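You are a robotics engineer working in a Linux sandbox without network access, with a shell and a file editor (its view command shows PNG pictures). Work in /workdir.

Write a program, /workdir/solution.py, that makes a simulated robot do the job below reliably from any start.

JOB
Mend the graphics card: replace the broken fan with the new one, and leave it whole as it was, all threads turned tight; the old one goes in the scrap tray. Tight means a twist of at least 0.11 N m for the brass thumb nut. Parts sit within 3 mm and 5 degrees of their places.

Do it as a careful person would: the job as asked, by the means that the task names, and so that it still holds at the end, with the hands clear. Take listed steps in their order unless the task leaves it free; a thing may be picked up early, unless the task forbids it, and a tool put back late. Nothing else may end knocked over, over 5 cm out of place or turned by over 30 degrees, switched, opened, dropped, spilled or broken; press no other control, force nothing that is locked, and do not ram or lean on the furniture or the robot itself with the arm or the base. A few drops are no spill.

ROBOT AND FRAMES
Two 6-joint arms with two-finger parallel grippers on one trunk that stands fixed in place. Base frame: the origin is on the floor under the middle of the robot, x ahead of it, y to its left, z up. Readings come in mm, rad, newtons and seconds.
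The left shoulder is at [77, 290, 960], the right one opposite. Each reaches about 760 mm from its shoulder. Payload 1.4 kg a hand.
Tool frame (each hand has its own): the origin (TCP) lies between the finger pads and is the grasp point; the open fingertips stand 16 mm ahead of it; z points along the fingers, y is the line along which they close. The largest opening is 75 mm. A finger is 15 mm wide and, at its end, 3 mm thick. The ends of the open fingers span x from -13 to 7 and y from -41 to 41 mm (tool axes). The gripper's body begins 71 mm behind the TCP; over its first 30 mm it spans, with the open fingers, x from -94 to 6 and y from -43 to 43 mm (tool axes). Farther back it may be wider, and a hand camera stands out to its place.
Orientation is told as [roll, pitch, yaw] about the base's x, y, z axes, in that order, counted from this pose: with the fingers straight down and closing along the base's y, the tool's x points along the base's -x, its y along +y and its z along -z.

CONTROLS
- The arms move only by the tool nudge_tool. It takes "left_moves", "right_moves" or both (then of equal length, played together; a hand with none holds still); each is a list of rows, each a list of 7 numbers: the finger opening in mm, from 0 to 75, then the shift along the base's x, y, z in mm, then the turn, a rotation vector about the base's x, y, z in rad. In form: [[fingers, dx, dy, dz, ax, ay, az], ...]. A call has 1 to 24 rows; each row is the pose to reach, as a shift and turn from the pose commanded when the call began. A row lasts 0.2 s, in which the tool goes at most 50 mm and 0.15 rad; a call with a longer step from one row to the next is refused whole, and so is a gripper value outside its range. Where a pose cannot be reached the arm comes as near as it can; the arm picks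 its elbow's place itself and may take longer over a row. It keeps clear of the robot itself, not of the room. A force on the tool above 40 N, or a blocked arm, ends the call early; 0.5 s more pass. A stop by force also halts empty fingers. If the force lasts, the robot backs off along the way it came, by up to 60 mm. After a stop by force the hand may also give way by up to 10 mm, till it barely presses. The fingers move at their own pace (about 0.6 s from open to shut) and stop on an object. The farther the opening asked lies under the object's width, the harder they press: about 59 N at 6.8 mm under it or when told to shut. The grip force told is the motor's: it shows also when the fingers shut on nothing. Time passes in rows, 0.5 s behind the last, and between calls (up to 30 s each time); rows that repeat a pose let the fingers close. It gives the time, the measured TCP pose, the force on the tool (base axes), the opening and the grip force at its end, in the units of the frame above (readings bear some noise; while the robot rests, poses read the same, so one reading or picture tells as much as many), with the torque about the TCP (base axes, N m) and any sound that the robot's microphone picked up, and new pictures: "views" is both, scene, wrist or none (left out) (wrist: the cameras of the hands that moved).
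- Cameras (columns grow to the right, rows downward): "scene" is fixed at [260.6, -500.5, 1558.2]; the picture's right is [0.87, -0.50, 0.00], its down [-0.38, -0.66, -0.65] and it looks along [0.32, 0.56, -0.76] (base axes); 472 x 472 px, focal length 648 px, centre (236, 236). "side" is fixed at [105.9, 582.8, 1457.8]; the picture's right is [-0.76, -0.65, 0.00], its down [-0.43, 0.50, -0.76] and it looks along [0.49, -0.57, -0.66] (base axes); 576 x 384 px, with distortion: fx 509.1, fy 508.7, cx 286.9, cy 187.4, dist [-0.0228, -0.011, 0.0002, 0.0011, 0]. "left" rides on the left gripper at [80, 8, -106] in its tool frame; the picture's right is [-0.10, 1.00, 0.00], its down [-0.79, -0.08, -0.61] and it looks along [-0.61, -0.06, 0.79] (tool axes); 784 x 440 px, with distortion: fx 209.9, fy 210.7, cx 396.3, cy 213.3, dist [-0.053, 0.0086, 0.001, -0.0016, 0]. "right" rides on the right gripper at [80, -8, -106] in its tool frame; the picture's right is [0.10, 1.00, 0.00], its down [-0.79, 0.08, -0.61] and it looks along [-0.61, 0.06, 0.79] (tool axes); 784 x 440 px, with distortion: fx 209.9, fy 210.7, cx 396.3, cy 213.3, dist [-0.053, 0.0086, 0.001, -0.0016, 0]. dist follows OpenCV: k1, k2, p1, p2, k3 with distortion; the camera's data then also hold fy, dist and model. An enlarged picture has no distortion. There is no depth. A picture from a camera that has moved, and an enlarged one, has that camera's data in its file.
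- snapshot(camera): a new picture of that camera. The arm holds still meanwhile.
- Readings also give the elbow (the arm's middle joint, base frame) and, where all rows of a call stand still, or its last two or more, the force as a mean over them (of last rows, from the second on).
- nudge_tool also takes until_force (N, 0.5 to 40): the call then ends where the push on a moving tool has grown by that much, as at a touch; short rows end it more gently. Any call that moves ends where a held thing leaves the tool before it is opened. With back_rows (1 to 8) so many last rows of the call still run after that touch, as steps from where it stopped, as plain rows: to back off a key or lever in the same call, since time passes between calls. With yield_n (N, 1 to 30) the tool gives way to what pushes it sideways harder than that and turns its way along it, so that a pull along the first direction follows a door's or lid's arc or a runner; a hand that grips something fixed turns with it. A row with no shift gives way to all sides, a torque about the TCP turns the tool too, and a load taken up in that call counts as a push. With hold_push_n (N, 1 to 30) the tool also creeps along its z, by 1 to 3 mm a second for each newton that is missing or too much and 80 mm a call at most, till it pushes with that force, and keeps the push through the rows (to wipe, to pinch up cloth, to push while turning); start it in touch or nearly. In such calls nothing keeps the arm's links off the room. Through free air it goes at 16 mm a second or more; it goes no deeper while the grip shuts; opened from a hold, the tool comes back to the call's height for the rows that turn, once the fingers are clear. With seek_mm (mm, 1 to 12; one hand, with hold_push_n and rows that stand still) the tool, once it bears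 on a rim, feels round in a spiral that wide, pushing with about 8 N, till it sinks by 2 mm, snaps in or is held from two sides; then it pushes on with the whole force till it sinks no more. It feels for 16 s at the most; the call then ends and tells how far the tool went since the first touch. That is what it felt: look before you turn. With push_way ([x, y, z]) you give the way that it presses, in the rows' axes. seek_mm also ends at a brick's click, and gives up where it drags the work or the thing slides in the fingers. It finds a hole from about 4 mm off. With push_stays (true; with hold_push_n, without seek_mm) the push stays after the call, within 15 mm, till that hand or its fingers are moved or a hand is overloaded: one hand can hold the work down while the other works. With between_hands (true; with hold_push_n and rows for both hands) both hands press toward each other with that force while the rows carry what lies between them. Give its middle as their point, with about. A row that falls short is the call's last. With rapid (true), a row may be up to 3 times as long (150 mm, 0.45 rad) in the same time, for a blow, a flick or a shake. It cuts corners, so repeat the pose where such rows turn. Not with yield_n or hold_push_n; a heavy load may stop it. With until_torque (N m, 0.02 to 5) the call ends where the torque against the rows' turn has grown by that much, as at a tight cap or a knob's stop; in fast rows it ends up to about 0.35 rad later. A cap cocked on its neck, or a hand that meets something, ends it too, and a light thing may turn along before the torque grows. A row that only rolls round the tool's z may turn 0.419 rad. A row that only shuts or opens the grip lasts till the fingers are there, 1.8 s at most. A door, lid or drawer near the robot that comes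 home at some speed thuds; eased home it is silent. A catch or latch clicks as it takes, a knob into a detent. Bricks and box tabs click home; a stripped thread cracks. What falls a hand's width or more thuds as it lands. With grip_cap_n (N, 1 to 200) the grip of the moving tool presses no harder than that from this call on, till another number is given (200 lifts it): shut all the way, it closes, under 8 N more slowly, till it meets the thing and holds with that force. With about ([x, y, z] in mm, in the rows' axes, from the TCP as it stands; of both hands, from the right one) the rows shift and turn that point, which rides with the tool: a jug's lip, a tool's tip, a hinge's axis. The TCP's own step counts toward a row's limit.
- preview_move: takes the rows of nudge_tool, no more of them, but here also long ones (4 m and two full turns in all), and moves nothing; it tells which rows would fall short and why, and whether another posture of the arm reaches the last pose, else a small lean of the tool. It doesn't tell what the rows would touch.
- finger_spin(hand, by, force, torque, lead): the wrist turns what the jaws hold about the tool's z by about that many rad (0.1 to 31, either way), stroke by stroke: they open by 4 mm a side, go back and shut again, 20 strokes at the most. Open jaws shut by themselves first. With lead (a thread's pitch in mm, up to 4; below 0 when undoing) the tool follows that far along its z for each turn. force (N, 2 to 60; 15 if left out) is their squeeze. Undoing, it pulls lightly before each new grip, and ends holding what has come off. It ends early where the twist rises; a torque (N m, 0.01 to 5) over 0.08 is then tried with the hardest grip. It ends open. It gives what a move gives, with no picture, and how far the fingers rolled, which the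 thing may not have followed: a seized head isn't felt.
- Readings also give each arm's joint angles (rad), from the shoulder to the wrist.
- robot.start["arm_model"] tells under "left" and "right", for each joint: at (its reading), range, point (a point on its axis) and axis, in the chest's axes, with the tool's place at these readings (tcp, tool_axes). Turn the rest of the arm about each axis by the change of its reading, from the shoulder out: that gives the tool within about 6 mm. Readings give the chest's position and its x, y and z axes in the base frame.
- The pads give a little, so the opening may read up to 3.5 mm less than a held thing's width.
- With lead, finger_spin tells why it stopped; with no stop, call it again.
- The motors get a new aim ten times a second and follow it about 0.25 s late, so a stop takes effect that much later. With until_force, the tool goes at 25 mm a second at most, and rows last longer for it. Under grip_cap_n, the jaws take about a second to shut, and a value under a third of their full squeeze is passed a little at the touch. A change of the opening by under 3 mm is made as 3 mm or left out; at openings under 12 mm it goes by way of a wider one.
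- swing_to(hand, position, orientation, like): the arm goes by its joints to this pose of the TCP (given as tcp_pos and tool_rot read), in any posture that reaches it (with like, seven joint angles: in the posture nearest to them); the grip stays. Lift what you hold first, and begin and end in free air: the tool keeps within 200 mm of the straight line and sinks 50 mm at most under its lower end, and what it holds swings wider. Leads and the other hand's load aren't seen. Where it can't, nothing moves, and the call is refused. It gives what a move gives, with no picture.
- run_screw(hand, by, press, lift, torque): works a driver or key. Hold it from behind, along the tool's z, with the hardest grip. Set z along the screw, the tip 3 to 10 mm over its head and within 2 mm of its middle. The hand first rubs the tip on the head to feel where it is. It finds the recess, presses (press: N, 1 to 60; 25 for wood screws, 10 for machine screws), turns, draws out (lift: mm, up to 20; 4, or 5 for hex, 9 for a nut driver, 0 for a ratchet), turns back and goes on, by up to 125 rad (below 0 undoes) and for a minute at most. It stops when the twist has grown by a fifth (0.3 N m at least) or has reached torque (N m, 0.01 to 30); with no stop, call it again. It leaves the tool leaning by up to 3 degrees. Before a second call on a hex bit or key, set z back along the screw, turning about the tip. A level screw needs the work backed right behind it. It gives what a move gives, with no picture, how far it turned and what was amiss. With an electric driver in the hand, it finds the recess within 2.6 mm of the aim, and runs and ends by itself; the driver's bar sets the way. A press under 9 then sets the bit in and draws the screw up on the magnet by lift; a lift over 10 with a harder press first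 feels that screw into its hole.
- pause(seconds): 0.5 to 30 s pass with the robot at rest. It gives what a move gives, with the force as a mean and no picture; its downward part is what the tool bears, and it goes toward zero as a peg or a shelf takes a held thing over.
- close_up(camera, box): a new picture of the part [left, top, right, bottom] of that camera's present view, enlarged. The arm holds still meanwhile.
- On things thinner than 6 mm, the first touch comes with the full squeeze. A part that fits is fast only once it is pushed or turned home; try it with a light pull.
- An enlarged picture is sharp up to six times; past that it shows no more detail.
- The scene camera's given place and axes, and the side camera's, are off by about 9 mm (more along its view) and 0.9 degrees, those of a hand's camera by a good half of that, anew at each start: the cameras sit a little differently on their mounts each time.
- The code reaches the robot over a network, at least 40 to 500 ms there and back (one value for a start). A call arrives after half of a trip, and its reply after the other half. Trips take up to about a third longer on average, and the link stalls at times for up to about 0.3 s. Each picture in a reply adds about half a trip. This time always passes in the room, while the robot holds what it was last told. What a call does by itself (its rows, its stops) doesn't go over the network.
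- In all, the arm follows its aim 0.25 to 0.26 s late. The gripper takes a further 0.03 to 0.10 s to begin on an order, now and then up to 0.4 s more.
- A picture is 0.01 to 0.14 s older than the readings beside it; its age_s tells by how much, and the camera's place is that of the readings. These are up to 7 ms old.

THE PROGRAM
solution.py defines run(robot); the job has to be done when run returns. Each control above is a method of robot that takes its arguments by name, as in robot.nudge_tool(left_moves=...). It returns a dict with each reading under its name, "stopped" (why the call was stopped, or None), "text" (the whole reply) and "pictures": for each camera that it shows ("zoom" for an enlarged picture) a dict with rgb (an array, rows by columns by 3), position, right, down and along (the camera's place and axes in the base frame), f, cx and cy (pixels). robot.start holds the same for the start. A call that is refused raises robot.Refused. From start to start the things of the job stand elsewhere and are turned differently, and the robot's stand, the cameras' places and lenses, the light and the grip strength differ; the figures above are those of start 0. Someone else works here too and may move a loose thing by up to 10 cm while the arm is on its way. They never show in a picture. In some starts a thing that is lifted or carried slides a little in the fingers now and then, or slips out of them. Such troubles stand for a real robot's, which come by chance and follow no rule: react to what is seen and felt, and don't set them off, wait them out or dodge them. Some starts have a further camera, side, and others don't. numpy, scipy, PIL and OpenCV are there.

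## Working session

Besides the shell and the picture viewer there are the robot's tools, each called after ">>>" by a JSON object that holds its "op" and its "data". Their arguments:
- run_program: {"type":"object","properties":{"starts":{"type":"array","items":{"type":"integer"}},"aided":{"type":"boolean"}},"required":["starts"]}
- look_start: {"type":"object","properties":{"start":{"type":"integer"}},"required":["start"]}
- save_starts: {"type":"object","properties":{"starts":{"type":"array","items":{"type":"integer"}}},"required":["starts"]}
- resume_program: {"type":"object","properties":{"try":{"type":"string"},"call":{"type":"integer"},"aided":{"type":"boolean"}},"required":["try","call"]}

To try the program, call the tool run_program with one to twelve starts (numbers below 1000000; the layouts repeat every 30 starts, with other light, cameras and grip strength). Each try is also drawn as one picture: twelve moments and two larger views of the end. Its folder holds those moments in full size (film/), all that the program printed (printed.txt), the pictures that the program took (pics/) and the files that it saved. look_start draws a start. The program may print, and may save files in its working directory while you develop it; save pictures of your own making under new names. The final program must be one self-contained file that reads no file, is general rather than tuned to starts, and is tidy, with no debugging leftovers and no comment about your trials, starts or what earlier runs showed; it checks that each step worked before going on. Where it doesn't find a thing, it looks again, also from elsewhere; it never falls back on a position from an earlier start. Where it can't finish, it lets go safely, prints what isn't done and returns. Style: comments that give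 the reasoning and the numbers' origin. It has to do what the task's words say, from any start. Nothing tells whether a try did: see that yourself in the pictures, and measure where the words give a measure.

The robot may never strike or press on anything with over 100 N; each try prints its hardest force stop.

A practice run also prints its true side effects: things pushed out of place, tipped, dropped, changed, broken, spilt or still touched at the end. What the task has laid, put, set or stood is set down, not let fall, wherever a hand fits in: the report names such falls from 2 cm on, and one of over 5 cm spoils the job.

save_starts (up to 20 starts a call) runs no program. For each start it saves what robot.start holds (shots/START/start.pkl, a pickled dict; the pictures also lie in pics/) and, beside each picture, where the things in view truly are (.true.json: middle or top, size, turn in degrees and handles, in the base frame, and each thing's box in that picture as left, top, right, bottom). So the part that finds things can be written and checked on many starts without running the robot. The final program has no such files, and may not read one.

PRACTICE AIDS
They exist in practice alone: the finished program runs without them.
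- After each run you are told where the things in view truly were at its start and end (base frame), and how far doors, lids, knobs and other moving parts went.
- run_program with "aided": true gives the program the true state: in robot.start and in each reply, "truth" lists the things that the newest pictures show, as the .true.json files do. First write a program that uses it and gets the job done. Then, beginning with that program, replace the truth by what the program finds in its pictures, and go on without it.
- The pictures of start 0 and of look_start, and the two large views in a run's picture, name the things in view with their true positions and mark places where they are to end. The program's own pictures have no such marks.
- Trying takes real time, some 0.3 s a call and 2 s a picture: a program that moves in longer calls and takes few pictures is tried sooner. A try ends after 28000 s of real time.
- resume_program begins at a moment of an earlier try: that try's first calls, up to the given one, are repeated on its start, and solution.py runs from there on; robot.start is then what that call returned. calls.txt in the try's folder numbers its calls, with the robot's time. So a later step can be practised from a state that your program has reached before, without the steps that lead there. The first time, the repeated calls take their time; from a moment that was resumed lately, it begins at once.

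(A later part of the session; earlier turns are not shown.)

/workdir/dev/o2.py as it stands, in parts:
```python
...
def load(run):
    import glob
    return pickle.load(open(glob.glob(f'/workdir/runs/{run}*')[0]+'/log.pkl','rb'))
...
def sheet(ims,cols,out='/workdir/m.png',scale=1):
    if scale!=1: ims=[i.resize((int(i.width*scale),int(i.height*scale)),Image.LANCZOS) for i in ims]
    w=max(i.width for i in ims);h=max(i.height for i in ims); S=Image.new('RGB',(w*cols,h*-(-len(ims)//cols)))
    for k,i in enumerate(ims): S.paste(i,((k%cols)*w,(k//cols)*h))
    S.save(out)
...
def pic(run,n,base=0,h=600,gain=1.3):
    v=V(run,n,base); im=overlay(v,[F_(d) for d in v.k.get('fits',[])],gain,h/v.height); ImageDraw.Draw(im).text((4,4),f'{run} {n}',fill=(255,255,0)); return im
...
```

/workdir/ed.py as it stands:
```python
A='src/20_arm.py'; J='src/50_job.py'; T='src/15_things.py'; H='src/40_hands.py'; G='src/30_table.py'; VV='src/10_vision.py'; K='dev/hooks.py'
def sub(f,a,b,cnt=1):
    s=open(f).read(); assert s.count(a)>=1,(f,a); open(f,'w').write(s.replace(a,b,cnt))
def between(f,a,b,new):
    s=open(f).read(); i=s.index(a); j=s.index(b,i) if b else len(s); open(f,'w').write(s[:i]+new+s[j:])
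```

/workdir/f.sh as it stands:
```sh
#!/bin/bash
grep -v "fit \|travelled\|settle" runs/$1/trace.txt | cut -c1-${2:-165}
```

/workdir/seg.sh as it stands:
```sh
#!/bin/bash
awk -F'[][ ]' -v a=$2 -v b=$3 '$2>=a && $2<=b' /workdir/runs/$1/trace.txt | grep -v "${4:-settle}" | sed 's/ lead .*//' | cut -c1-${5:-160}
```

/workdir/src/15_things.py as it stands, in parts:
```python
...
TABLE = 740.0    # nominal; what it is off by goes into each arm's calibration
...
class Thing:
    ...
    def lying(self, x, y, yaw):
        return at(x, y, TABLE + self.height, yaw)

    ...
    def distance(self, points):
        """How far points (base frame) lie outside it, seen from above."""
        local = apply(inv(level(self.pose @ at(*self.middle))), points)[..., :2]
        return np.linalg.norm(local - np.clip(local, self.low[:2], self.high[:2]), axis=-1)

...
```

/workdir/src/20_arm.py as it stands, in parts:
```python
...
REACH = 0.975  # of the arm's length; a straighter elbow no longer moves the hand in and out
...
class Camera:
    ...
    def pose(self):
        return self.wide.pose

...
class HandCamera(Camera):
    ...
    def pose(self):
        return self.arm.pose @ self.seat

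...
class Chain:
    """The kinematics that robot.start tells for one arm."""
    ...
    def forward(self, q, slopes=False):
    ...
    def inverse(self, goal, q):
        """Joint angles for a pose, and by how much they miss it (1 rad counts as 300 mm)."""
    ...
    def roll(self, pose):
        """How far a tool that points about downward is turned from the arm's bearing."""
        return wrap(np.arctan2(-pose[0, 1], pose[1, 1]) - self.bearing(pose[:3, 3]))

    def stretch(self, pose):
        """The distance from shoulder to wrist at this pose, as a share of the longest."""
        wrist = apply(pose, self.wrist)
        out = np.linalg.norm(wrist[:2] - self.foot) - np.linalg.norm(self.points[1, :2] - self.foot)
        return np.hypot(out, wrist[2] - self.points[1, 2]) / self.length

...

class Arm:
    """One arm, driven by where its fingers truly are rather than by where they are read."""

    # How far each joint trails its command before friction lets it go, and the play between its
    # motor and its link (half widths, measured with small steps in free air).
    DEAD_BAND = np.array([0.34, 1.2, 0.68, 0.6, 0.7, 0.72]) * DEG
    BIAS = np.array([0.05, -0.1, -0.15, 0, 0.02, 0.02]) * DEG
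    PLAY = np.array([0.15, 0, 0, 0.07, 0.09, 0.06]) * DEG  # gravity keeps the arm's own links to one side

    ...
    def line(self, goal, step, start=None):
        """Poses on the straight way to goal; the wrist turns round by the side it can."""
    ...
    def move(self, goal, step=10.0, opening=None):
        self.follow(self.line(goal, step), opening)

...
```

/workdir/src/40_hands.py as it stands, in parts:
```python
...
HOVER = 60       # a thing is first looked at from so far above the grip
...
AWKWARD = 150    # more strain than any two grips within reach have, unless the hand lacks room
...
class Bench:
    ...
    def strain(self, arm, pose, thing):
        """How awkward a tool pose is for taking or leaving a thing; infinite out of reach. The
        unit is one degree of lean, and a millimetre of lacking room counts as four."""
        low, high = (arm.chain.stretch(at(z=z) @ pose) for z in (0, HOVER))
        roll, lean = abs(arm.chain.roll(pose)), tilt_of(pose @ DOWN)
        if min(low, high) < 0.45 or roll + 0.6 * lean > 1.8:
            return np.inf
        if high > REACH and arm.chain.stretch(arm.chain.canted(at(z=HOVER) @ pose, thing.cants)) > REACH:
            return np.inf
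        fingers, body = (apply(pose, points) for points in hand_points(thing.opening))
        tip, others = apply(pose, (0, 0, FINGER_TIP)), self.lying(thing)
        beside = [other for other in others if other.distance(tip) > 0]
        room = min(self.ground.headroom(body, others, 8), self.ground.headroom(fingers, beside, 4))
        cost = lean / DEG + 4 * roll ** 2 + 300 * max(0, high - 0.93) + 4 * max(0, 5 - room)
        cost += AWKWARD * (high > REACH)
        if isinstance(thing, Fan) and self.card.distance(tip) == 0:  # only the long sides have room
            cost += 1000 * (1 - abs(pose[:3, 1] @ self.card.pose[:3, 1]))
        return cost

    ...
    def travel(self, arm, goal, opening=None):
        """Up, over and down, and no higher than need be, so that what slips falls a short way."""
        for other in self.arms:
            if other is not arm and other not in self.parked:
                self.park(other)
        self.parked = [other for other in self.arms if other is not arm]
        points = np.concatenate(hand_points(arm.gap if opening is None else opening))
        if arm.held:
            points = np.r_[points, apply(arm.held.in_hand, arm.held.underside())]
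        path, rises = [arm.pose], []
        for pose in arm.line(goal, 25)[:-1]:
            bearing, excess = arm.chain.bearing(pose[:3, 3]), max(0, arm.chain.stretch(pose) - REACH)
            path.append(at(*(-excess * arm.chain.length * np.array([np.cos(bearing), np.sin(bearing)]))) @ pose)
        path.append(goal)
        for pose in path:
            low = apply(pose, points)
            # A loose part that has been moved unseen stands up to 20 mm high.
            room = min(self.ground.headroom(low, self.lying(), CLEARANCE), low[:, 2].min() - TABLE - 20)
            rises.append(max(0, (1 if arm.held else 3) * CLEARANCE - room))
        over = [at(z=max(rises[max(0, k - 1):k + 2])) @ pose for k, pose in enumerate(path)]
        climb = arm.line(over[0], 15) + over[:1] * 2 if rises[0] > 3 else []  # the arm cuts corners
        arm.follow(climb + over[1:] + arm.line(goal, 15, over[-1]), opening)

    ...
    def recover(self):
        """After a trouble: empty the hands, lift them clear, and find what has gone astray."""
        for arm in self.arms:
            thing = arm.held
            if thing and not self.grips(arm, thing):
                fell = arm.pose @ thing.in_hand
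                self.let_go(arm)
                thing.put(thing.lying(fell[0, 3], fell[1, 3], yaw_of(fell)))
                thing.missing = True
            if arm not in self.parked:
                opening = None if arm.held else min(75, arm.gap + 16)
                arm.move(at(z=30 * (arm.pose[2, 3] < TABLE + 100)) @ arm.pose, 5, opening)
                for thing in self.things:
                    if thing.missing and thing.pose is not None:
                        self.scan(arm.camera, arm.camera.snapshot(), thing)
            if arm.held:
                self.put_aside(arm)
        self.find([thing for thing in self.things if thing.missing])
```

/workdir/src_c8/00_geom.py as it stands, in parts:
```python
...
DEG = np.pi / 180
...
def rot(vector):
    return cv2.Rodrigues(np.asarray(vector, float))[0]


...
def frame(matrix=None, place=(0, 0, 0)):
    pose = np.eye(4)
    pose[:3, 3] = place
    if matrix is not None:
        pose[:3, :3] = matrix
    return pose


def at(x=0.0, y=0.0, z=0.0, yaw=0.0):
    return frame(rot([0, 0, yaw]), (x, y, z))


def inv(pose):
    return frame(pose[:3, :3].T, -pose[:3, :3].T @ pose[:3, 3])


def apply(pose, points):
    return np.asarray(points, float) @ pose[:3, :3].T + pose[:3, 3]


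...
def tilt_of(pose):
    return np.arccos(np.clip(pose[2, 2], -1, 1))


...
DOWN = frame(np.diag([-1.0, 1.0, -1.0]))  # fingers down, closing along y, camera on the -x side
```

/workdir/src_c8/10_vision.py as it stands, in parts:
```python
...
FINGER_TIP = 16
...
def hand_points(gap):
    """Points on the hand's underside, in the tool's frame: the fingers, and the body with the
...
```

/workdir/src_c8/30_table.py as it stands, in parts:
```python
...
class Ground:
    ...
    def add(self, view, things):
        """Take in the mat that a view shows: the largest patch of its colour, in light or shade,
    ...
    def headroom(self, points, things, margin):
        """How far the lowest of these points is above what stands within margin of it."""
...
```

```bash
cd /workdir; n=$(grep -m1 "CHECKPOINT fit the new" runs/030_start123/trace.txt | sed 's/^\[\([0-9]*\).*/\1/'); ./seg.sh 030_start123 $n $((n+30)) "settle\|fit " 250 | head -24; echo; n=$(grep -m1 "DROP " runs/030_start121/trace.txt | sed 's/^\[\([0-9]*\).*/\1/'); ./seg.sh 030_start121 $n $((n+60)) "settle\|fit \|travelled" 170 | head -44
```

```text
[240 553.4]    saw broken fan [ 638.9  -23.3  751.6 -150.5    0.3] learnt truth@240 [631, -20, 749, -150, 0]
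[242 562.4]    travelled right [ 270. -360.  950.] miss [ 0.9 -0.2  0.6  0.   0.3  0. ]
[243 567.1]    travelled left [423.  91. 873.] miss [ 2.8 -0.3 -1.8 -0.1 -0.3 -0.2]
[244 567.1]    saw card [ 419.    87.4  772.3 -111.6    0.5] learnt truth@244 [414, 98, 760, -112, 0]
[245 571.5]    travelled left [438. 133. 833.] miss [-1.9 -0.3 -1.8 -0.1  0.4  0.3]
[246 571.5]    saw card [ 418.8   86.1  771.5 -111.6    0.2] learnt truth@246 [414, 98, 760, -112, 0]
[248 579.7]    travelled left [401.  40. 832.] miss [ 0.4  0.8 -0.1  0.3 -0.  -0.2]
[249 579.7]    saw card [ 419.    85.8  772.1 -111.6    0.4] learnt truth@249 [414, 98, 760, -112, 0]
[249 579.7]   pick right new fan lean 0 roll -1.63 stretch 0.883 strain 11
[251 591.0]    travelled left [270. 360. 950.] miss [-0.3 -3.5 -1.7 -0.5  0.   0.2]
[252 596.5]    travelled right [ 502. -124.  818.] miss [ 0.8 -1.7 -0.   0.3 -0.   0. ]
[253 596.5]    saw new fan [ 492.4 -123.1  748.    20.3    0.8] learnt truth@253 [490, -119, 745, -160, 0]
[255 599.2]    saw new fan [ 491.8 -122.   748.8   20.4    0.7] learnt truth@255 [490, -119, 745, -160, 0]
[257 602.0]    saw new fan [ 491.5 -123.   749.2   20.5    0.5] learnt truth@257 [490, -119, 745, -160, 0]
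[262 611.0]   picked [ 489.6 -123.5  771.1   20.5    0.8] F [-0.1, -0.4, -2.3] T [0.04, -0.06, -0.01] gap 49.0
[262 611.0]   set_down right new fan [ 235.  145.  750. -120.    0.]
[264 619.0]    reply None ["right hand out of reach, approached as far as the arm can: row 8 (row 8: the arm would meet the robot's body; short by 12.0 mm and 0.14 rad)"]
[266 621.1] TROUBLE the right arm stopped: right hand out of reach, approached as far as the arm can
[267 623.7]   set_down right new fan [ 250.   130.   750.  -118.2    0. ]
[268 628.5]    reply None ["right hand out of reach, approached as far as the arm can: row 3 (row 3: the arm would meet the robot's body; short by 3.0 mm and 0.035 rad)"]

[183 389.2] DROP shroud 6 11 [ 351.6  310.2  819.2 -110.4    0.3]
[184 390.6] TROUBLE DROPPED shroud
[184 390.6]   let_go [ 352.3  310.3  819.3 -110.4    0.2] F [0.0, 1.3, 0.2] T [0.01, 0.02, -0.02] gap 71.4
[188 394.8]   scan left shroud True [155.8 368.6 759.  -90.2   0. ] truth@188 [353, 313, 763, -110, 31]
[188 394.8] CHECKPOINT put the broken fan in the scrap tray
[188 394.8]   pick left broken fan lean 0 roll 1.3 stretch 0.467 strain 7
[190 400.8]    saw card [ 309.2  303.9  771.5 -110.9    0.4]  truth@190 [315, 315, 760, -110, 0]
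[192 402.8]    saw card [ 308.6  303.7  771.9 -111.     0.5]  truth@192 [315, 315, 760, -110, 0]
[194 404.8]    saw card [ 308.7  304.8  771.3 -111.     0.4]  truth@194 [315, 315, 760, -110, 0]
[201 410.7] TROUBLE the left hand bears on something
[202 414.1]   pick left broken fan lean 0 roll 1.29 stretch 0.471 strain 7
[204 417.3]    saw card [ 308.9  304.8  771.3 -110.8    0.7]  truth@204 [315, 315, 760, -110, 0]
[206 419.5]    saw card [ 308.4  304.8  771.5 -110.8    0.8]  truth@206 [315, 315, 760, -110, 0]
[208 421.5]    saw card [ 308.2  305.6  771.4 -110.9    0.7]  truth@208 [315, 315, 760, -110, 0]
[216 428.0] TROUBLE the left hand bears on something
[217 431.2]   pick left broken fan lean 0 roll 1.29 stretch 0.473 strain 7
[219 434.8]    saw card [ 308.7  303.2  771.1 -111.     0.6]  truth@219 [315, 315, 760, -110, 0]
[221 436.9]    saw card [ 308.3  303.4  771.8 -111.1    0.6]  truth@221 [315, 315, 760, -110, 0]
[223 438.9]    saw card [ 308.4  305.2  771.2 -111.     0.7]  truth@223 [315, 315, 760, -110, 0]
[234 449.2]    reply stopped in row 4 (left hand): the force on the tool passed its limit at 40 N (the readings are from after the stop); the commanded pose is now the me
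[235 450.0]    reply None ['stops so far: 1, the hardest at 40 N']
[236 450.8]    reply None ['stops so far: 1, the hardest at 40 N']
[236 450.8] TROUBLE the left arm stopped: stopped in row 4 (left hand): the force on the tool passed its limit at 40 N (the readings are from after the stop); the command
[237 454.2]    reply None ['stops so far: 1, the hardest at 40 N']
[237 454.2]   pick left broken fan lean 0 roll 1.29 stretch 0.473 strain 7
[238 457.6]    reply None ['stops so far: 1, the hardest at 40 N']
[239 457.6]    saw card [ 311.3  303.2  771.  -109.6    0.2]  truth@239 [318, 314, 760, -109, 0]
[240 459.6]    reply None ['stops so far: 1, the hardest at 40 N']
[241 459.6]    saw card [ 311.3  302.6  771.3 -109.7    0.1]  truth@241 [318, 314, 760, -109, 0]
[242 461.6]    reply None ['stops so far: 1, the hardest at 40 N']
[243 461.6]    saw card [ 310.8  303.7  771.1 -109.6    0.2]  truth@243 [318, 314, 760, -109, 0]
```

```bash
cd /workdir; ./seg.sh 030_start121 184 188 settle 170; ./f.sh 030_start125 150 | grep "set_down\|CHECKPOINT\|DROP" | head -40; cat > /tmp/c.py <<'P'
exec(open('dev/o2.py').read())
ims=[pic('030_start125',n,h=330) for n in (542,544,558,572)]+[pic('030_start121',n,h=330) for n in (186,187,188,190)]
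sheet(ims,4,scale=.8)
P
python3 /tmp/c.py
```

```text
[184 390.6] TROUBLE DROPPED shroud
[184 390.6]   let_go [ 352.3  310.3  819.3 -110.4    0.2] F [0.0, 1.3, 0.2] T [0.01, 0.02, -0.02] gap 71.4
[188 394.8]      fit shroud span 37.5 n 132/224 0.59  [-7.5 37.8 15.  -1.4 -0.8 20.1] 0.6s
[188 394.8]      fit shroud span 37.5 n 137/225 0.61  [-7.9 21.9  1.3  1.4  3.8 21.4] 2.0s
[188 394.8]   scan left shroud True [155.8 368.6 759.  -90.2   0. ] truth@188 [353, 313, 763, -110, 31]
[188 394.8] CHECKPOINT put the broken fan in the scrap tray
[188 394.8]   pick left broken fan lean 0 roll 1.3 stretch 0.467 strain 7
[0 []] CHECKPOINT find the card, the new fan and the tray
[19 27.7] CHECKPOINT bring the card within reach
[29 47.4]   set_down left card [520. 265. 772. 120.   0.]
[44 75.7]   set_down left card [505.  310.  772.  -87.1   0. ]
[57 107.0] CHECKPOINT take off the thumb nut at the card's end
[123 268.0]   set_down left thumb nut at the card's end [ 475.   160.   756.  -178.5    0. ]
[128 281.5] CHECKPOINT take off the thumb nut by the bracket
[201 444.3]   set_down left thumb nut by the bracket [ 475.   475.   756.  -178.3    0. ]
[206 457.2] CHECKPOINT take off the shroud
[216 474.4]   set_down left shroud [ 535.    70.   759.  -118.8    0. ]
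[221 486.7] CHECKPOINT put the broken fan in the scrap tray
[232 507.1]   set_down left broken fan [475. -65. 750. -30.   0.]
[233 508.6] DROP broken fan 2 20 [499.2 279.4 813.9 -88.8   0.1]
[234 510.0] TROUBLE DROPPED broken fan
[249 533.8]   set_down left broken fan [475. -50. 750. -30.   0.]
[271 576.6]   set_down right broken fan [ 681.9 -154.3  754.   -90.     0. ]
[286 608.1]   set_down right new fan [475. -50. 750.  60.   0.]
[303 646.4]   set_down left new fan [460. 565. 750. 180.   0.]
[304 650.0] DROP new fan 11 28 [477.7 156.6 814.1  99.7   0.6]
[305 651.5] TROUBLE DROPPED new fan
[324 681.0]   set_down left new fan [ 490.  565.  750. -150.    0.]
[325 684.0] DROP new fan 8 23 [504.2 233.7 819.  117.3  18.5]
[326 685.4] TROUBLE DROPPED new fan
[339 707.8]   set_down left card [ 475.   355.   772.  -103.8    0. ]
[369 763.2]   set_down left new fan [535. 220. 750. 150.   0.]
[436 857.0] CHECKPOINT screw on the thumb nut at the card's end
[540 1062.3] CHECKPOINT screw on the thumb nut by the bracket
[616 1185.5]   set_down left thumb nut by the bracket [ 475.   430.   756.  -177.7    0. ]
[684 1300.4]   set_down left thumb nut by the bracket [490.  415.  756.  168.6   0. ]Traceback (most recent call last):
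  File "/tmp/c.py", line 2, in <module>
    ims=[pic('030_start125',n,h=330) for n in (542,544,558,572)]+[pic('030_start121',n,h=330) for n in (186,187,188,190)]
                                                                  ~~~^^^^^^^^^^^^^^^^^^^^^^^^
  File "<string>", line 86, in pic
  File "<string>", line 75, in V
StopIteration
```

View /workdir/m.png

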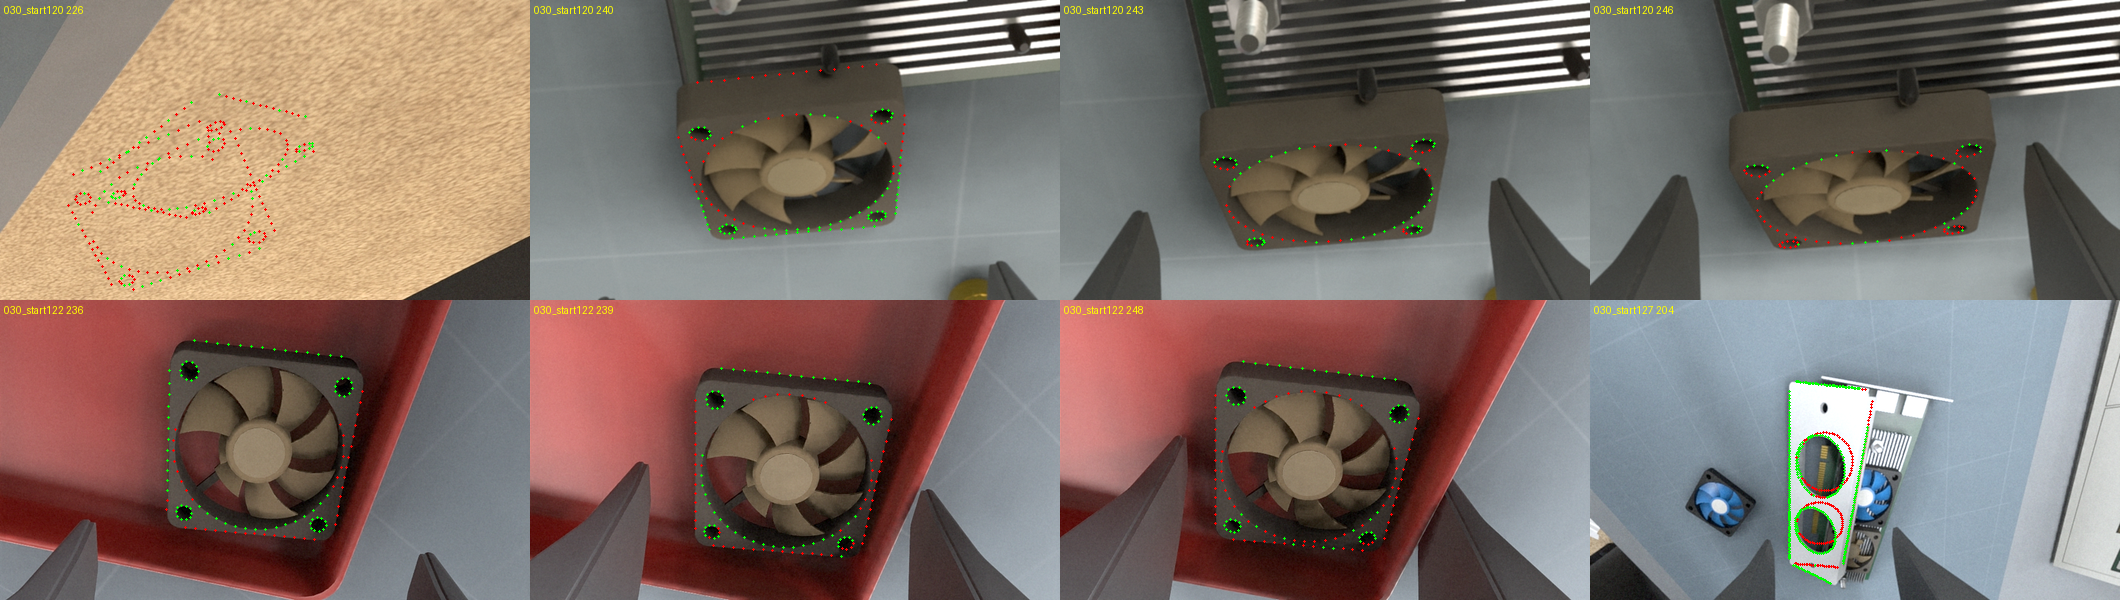

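```bash
cd /workdir; cat > /tmp/c.py <<'P'
exec(open('dev/o2.py').read())
ims=[pic('030_start125',n,h=330) for n in (542,544,572)]+[pic('030_start121',n,h=330) for n in (187,188,190)]
sheet(ims,3)
P
python3 /tmp/c.py
```

```text
(no output)
```

View /workdir/m.png

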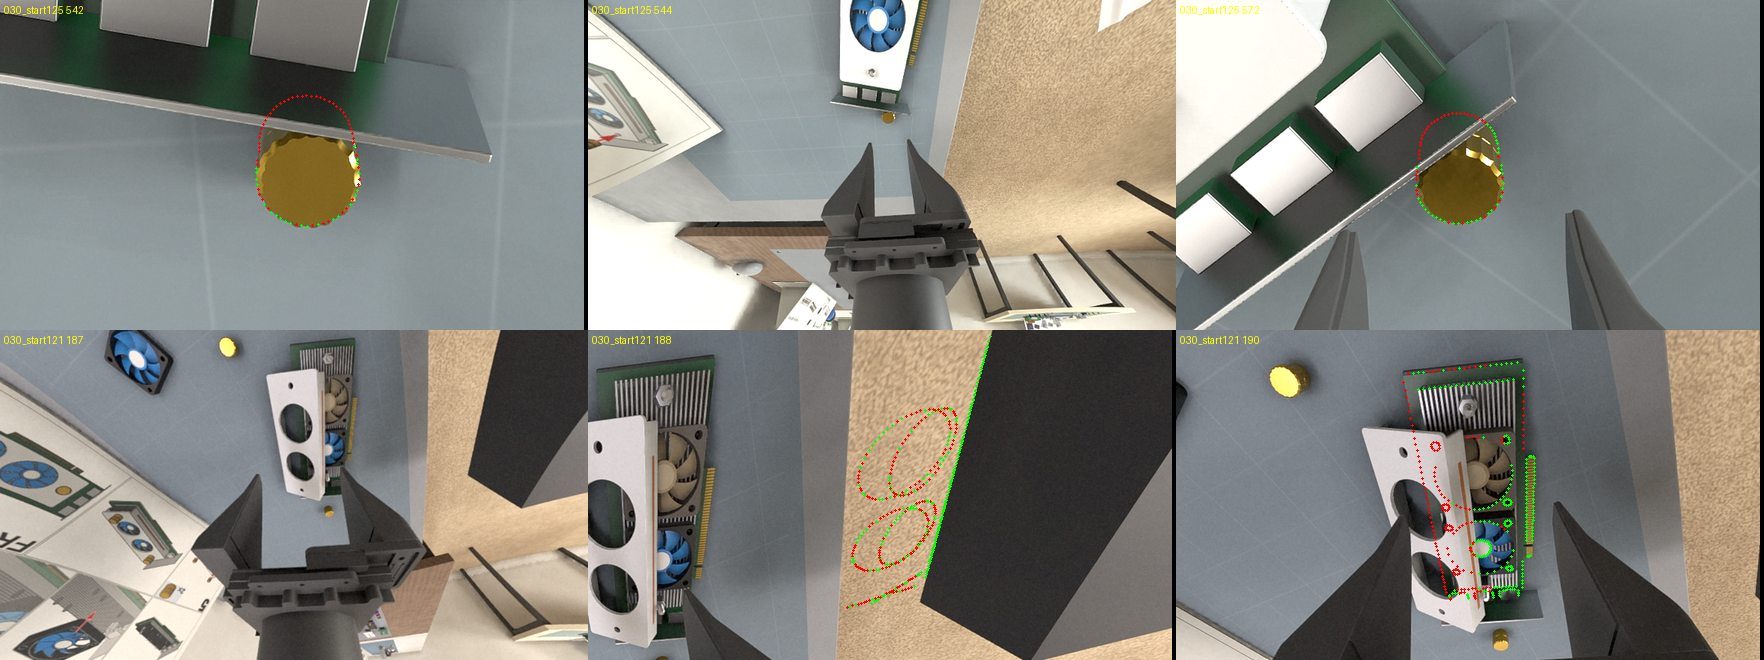

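```bash
cd /workdir; ./seg.sh 030_start120 253 275 "settle\|fit " 170 | head -24; cat > /tmp/d.py <<'P'
exec(open('dev/o2.py').read())
st=pickle.load(open('shots/0/start.pkl','rb'))
for side in ('left','right'):
    ch=Chain(st['arm_model'][side],st['chest position']); print(side); print(np.c_[ch.zero,ch.points,ch.axes,apply(inv(ch.tool),ch.points)])
    P0=ch.forward(ch.zero); print(ch.length, ch.wrist)
import glob
best=[]
for run in sorted(glob.glob('runs/02[4-9]*')+glob.glob('runs/03*')):
    L=pickle.load(open(run+'/log.pkl','rb'))
    for i,(n,k,o) in enumerate(L):
        for s in('left','right'):
            if s+'_moves' in k: best.append((o[s+'_joint angles'][0],run,i+1,s,o[s+'_tcp_pos'],o[s+'_joint angles'],[x for x in o if 'reach' in x]))
best.sort(key=lambda b:-b[0]); seen=set()
for b in best:
    if b[1] not in seen and len(seen)<9: seen.add(b[1]); print(*b)
L=load('030_start123')
for i in (263,266,267): print(L[i][2]['right_joint angles'],L[i][2]['right_tcp_pos'],L[i][2]['right_elbow'])
P
python3 /tmp/d.py
```

```text
[253 503.2]   scan left broken fan False  truth@253 [455, 24, 755, -88, 25]
[253 503.2] TROUBLE the broken fan is not where it was
[259 513.1]   scan left broken fan False  truth@259 [455, 24, 755, -88, 25]
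[261 524.2]    travelled left [ 350.  300. 1000.] miss [-0.6 -0.2  1.3 -0.  -0.3 -0.1]
[264 524.2]   scan left broken fan True [456.1  30.1 756.7 -86.8  24.6] truth@264 [455, 24, 755, -88, 25]
[264 524.2]   pick left broken fan lean 32 roll -0.95 stretch 0.955 strain 172
[266 540.8]    travelled left [481.  50. 814.] miss [-20.5   9.3   1.8   2.7   6.5   0. ]
[271 540.8]   scan left broken fan False  truth@271 [455, 24, 755, -88, 25]
[271 540.8] TROUBLE the broken fan is not where it was
[273 553.9]    travelled left [270. 360. 950.] miss [-0.  -0.9 -1.1 -0.1 -0.4 -0. ]
[274 555.9]    travelled right [ 270. -360.  950.] miss [-3.  -0.3 -1.8  0.1  1.  -0.1]
left
[[   0.53   59.7   300.1   919.1     0.      0.     -1.    248.01  170.78   87.11]
 [   0.26   76.9   289.9   960.      0.51    0.86    0.    230.84  160.34   46.26]
 [   1.43  135.    255.8  1215.3     0.51    0.86    0.    173.28  124.23 -208.89]
 [   1.46  350.7   128.9  1247.2     0.51    0.86    0.    -43.64   -0.71 -240.26]
 [   1.56  384.9   108.8  1173.3     0.86   -0.51    0.    -78.31  -19.68 -166.28]
 [   0.52  350.7   128.5  1137.9     0.      0.01    1.    -44.03    0.02 -130.96]]
516.3238195929387 [ -43.64   -0.71 -240.26]
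right
[[   0.74   59.7  -299.9   919.1     0.      0.      1.    202.26 -223.12   85.08]
 [   0.24   74.4  -286.3   960.     -0.68    0.74    0.    187.64 -209.48   44.16]
 [   1.47  119.9  -244.5  1216.7    -0.68    0.74    0.    143.24 -166.78 -212.58]
 [   1.44  304.4   -74.7  1244.2    -0.68    0.74    0.    -43.5     0.51 -240.29]
 [   1.56  333.5   -48.   1170.2    -0.74   -0.68    0.    -73.47   26.34 -166.33]
 [   0.73  304.2   -74.5  1134.9    -0.01    0.01   -1.    -44.03    0.05 -131.  ]]
516.278003047244 [ -43.5     0.51 -240.29]
1.26 runs/030_start123 284 right [239.9, 126.0, 829.5] [1.26, 0.951, 0.0, 1.037, 1.159, 1.585, -1.07] ['right hand out of reach, approached as far as the arm can']
1.098 runs/027_start89 278 left [305.1, -105.5, 815.9] [1.098, 0.981, 0.0, 1.025, 1.11, 1.536, -1.087] []
1.049 runs/027_start85 210 left [348.9, -116.4, 780.3] [1.049, 1.141, 0.0, 0.864, 1.129, 1.567, -1.477] []
1.002 runs/026_start78 201 left [274.4, -68.6, 761.0] [1.002, 0.948, 0.0, 1.323, 0.836, 1.524, 0.236] []
0.977 runs/025_start72 179 right [369.4, 158.5, 848.8] [0.977, 1.011, 0.0, 0.855, 0.859, 1.611, 0.145] []
0.976 runs/027_start86 207 left [360.0, -75.5, 816.9] [0.976, 1.082, 0.0, 0.836, 1.267, 1.546, -1.23] []
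0.948 runs/029_start15 228 right [318.9, 54.8, 782.2] [0.948, 1.031, 0.0, 1.075, 1.056, 1.555, -0.131] []
0.946 runs/028_start82 34 left [315.8, 58.2, 803.4] [0.946, 1.152, 0.0, 1.021, 1.515, 1.852, -0.494] ['left hand out of reach, approached as far as the arm can']
0.944 runs/026_start75 235 right [319.7, 52.3, 782.0] [0.944, 1.023, 0.0, 1.094, 1.044, 1.555, -0.141] []
[1.206, 1.0, 0.0, 1.096, 1.044, 1.578, -0.876] [255.8, 113.6, 791.4] [147.1, -74.1, 1102.0]
[1.204, 0.963, 0.0, 1.049, 1.134, 1.58, -0.88] [255.9, 111.6, 820.4] [145.1, -79.1, 1111.0]
[1.236, 0.948, 0.0, 1.114, 1.056, 1.585, -1.107] [252.6, 125.4, 811.2] [137.0, -78.9, 1114.0]
```

```bash
cd /workdir; python3 - <<'P'
exec(open('ed.py').read())
between(A,"    def stretch(self, pose):","class Arm:",'''    def wrist_place(self, pose):
        """How far out and up from the shoulder the wrist is at this pose, in arm's lengths."""
        wrist, shoulder = apply(pose, self.wrist), self.points[1]
        out = np.linalg.norm(wrist[:2] - self.foot) - np.linalg.norm(shoulder[:2] - self.foot)
        return np.array([out, wrist[2] - shoulder[2]]) / self.length

    def stretch(self, pose):
        return np.hypot(*self.wrist_place(pose))

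    def reaches(self, pose, roll=np.pi):
        """Whether the arm can take this pose with its wrist rolled by at most so much."""
        out, up = self.wrist_place(pose)
        if not 0.45 < np.hypot(out, up) <= REACH:
            return False
        bearing = self.bearing(apply(pose, self.wrist + [0, 0, 74]))  # where the last two joints cross
        turned = rot([0, 0, -bearing]) @ pose[:3, :3]
        pitch = np.arctan2(turned[0, 2], -turned[2, 2])
        forearm = np.arctan2(up, out) - np.arccos(np.hypot(out, up))  # it is about as long as the upper arm
        # The wrist's stop lies at 0.2 rad, and the elbow meets the trunk 1.2 rad inward.
        return (forearm - pitch < 0.12 and -np.sign(self.foot[1]) * bearing < 1.05
                and -turned[:, 0] @ [np.cos(pitch), 0, np.sin(pitch)] >= np.cos(roll))

    def canted(self, pose, cants):
        """The pose, tipped towards one finger by the first of these angles that brings it within reach."""
        axis = np.cross([0, 0, 1], pose[:3, 1])
        poses = (frame(rot(cant * axis) @ pose[:3, :3], pose[:3, 3]) for cant in cants)
        return next(filter(self.reaches, poses), pose)

    def drawn_in(self, pose):
        """The pose, drawn towards the arm's foot as far as it takes to bring it within reach."""
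        inward = self.foot - pose[:2, 3]
        return next(filter(self.reaches, (at(*(share * inward)) @ pose for share in np.arange(0, 0.3, 0.01))), pose)


''')
between(H,"        low, high = (arm.chain.stretch(at(z=z) @ pose)","        if isinstance(thing, Fan) and self.card.distance(tip)",
'''        chain, poses = arm.chain, (at(z=HOVER) @ pose, pose)
        if not all(chain.reaches(chain.canted(p, thing.cants), roll=1.8) for p in poses):  # the stop is at 2.06
            return np.inf
        fingers, body = (apply(pose, points) for points in hand_points(thing.opening))
        tip, others = apply(pose, (0, 0, FINGER_TIP)), self.lying(thing)
        sight = np.linspace(tip, apply(pose, arm.camera.seat[:3, 3]), 8)[1:4]
        beside = [other for other in others if other.distance(tip) > 0]
        room = min(self.ground.headroom(body, others, 8), self.ground.headroom(fingers, beside, 4))
        cost = (tilt_of(pose @ DOWN) / DEG + 4 * chain.roll(pose) ** 2 + 300 * max(0, chain.stretch(poses[0]) - 0.93)
                + 4 * max(0, 5 - room) + max(0, -self.ground.headroom(sight, beside, 0))
                + AWKWARD * (not all(map(chain.reaches, poses))))
''')
sub(H,"""The
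        unit is one degree of lean, and a millimetre of lacking room counts as four.\"\"\"""","""The
        unit is one degree of lean. A millimetre of lacking room counts as four, and one of what
        rises into the camera's line of sight as one.\"\"\"""")
between(H,"        path, rises = [arm.pose], []","        for pose in path:",
'''        path, rises = [arm.pose, *map(arm.chain.drawn_in, arm.line(goal, 25)[:-1]), goal], []
''')
sub(H,"over = [at(z=max(rises[max(0, k - 1):k + 2])) @ pose for k, pose in enumerate(path)]","over = [arm.chain.drawn_in(at(z=max(rises[max(0, k - 1):k + 2])) @ pose) for k, pose in enumerate(path)]")
sub(H,"arm.move(at(z=30 * (arm.pose[2, 3] < TABLE + 100)) @ arm.pose, 5, opening)","arm.move(arm.chain.drawn_in(at(z=30 * (arm.pose[2, 3] < TABLE + 100)) @ arm.pose), 5, opening)")
P
cat > /tmp/e.py <<'P'
exec(open('dev/o2.py').read())
st=pickle.load(open('shots/0/start.pkl','rb')); rng=np.random.default_rng(0)
for side in('left','right'):
    ch=Chain(st['arm_model'][side],st['chest position']); rows=[]
    for k in range(3000):
        x,y=rng.uniform(250,720),rng.uniform(-500,500); z=rng.uniform(755,880)
        d=rng.uniform(0,6.28); t=rng.uniform(0,.75)*(k%3>0)
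        p=frame(rot(t*np.array([np.cos(d),np.sin(d),0])),(x,y,z))@at(yaw=ch.bearing((x,y))+rng.uniform(-2.3,2.3))@DOWN
        r=ch.reaches(p,1.8)
        q0=np.array([-np.sign(ch.foot[1])*ch.bearing((x,y)),.8,1.2,1,1.57,ch.roll(p)*(1 if side=='left' else -1)])
        q,m=ch.inverse(p,q0); rows.append((r,m<.1,*q))
    R=np.array(rows); ok=R[:,0]>0
    print(side,'said ok',ok.sum(),'of these IK ok',R[ok,1].sum(),'IK ok all',R[:,1].sum()); print(R[ok,2:].min(0),R[ok,2:].max(0))
P
python3 /tmp/e.py
```

```text
left said ok 756 of these IK ok 756.0 IK ok all 1027.0
[-0.97 -0.09  0.68 -0.42  0.84 -1.79] [1.04 1.28 2.47 1.45 2.31 1.79]
right said ok 735 of these IK ok 735.0 IK ok all 999.0
[-0.89 -0.07  0.69 -0.32  0.85 -1.79] [1.05 1.3  2.45 1.46 2.31 1.8 ]
```

```bash
cd /workdir; ls; wc -l src/*.py; cat b.sh; cat ed.py
```

```text
b.sh
dev
ed.py
f.sh
jumps.py
lay.py
m.png
m1.png
m2.png
mont.py
overview.txt
pics
runs
seg.sh
shots
solution.py
src
src_c5
src_c6
src_c7
src_c8
src_old
st.py
start0
t.py
t1.py
t10.py
t11.py
t12.py
t13.py
t2.py
t3.py
t4.py
t5.py
t6.py
t7.py
t8.py
t9.py
   88 src/00_geom.py
  242 src/10_vision.py
  270 src/15_things.py
  404 src/20_arm.py
   87 src/30_table.py
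  391 src/40_hands.py
  402 src/50_job.py
 1884 total
#!/bin/bash
# b.sh [dev file] [run folder prefix, call]  : development build
cd /workdir; cat src/*.py dev/hooks.py > solution.py
[ -n "$1" ] && [ "$1" != - ] && cat dev/$1.py >> solution.py
if [ -n "$2" ]; then python3 - "$2" "$3" >> solution.py <<'P'
import pickle,sys,glob,base64
ck=pickle.load(open(glob.glob(f'/workdir/runs/{sys.argv[1]}*')[0]+'/ck.pkl','rb')); n=int(sys.argv[2]); name,b=ck[n]
print(f'RESUME[0]=({n},{name!r},{base64.b64encode(b)!r})')
P
fi
python3 -c "import ast;ast.parse(open('solution.py').read())"; wc solution.py
A='src/20_arm.py'; J='src/50_job.py'; T='src/15_things.py'; H='src/40_hands.py'; G='src/30_table.py'; VV='src/10_vision.py'; K='dev/hooks.py'
def sub(f,a,b,cnt=1):
    s=open(f).read(); assert s.count(a)>=1,(f,a); open(f,'w').write(s.replace(a,b,cnt))
def between(f,a,b,new):
    s=open(f).read(); i=s.index(a); j=s.index(b,i) if b else len(s); open(f,'w').write(s[:i]+new+s[j:])
```

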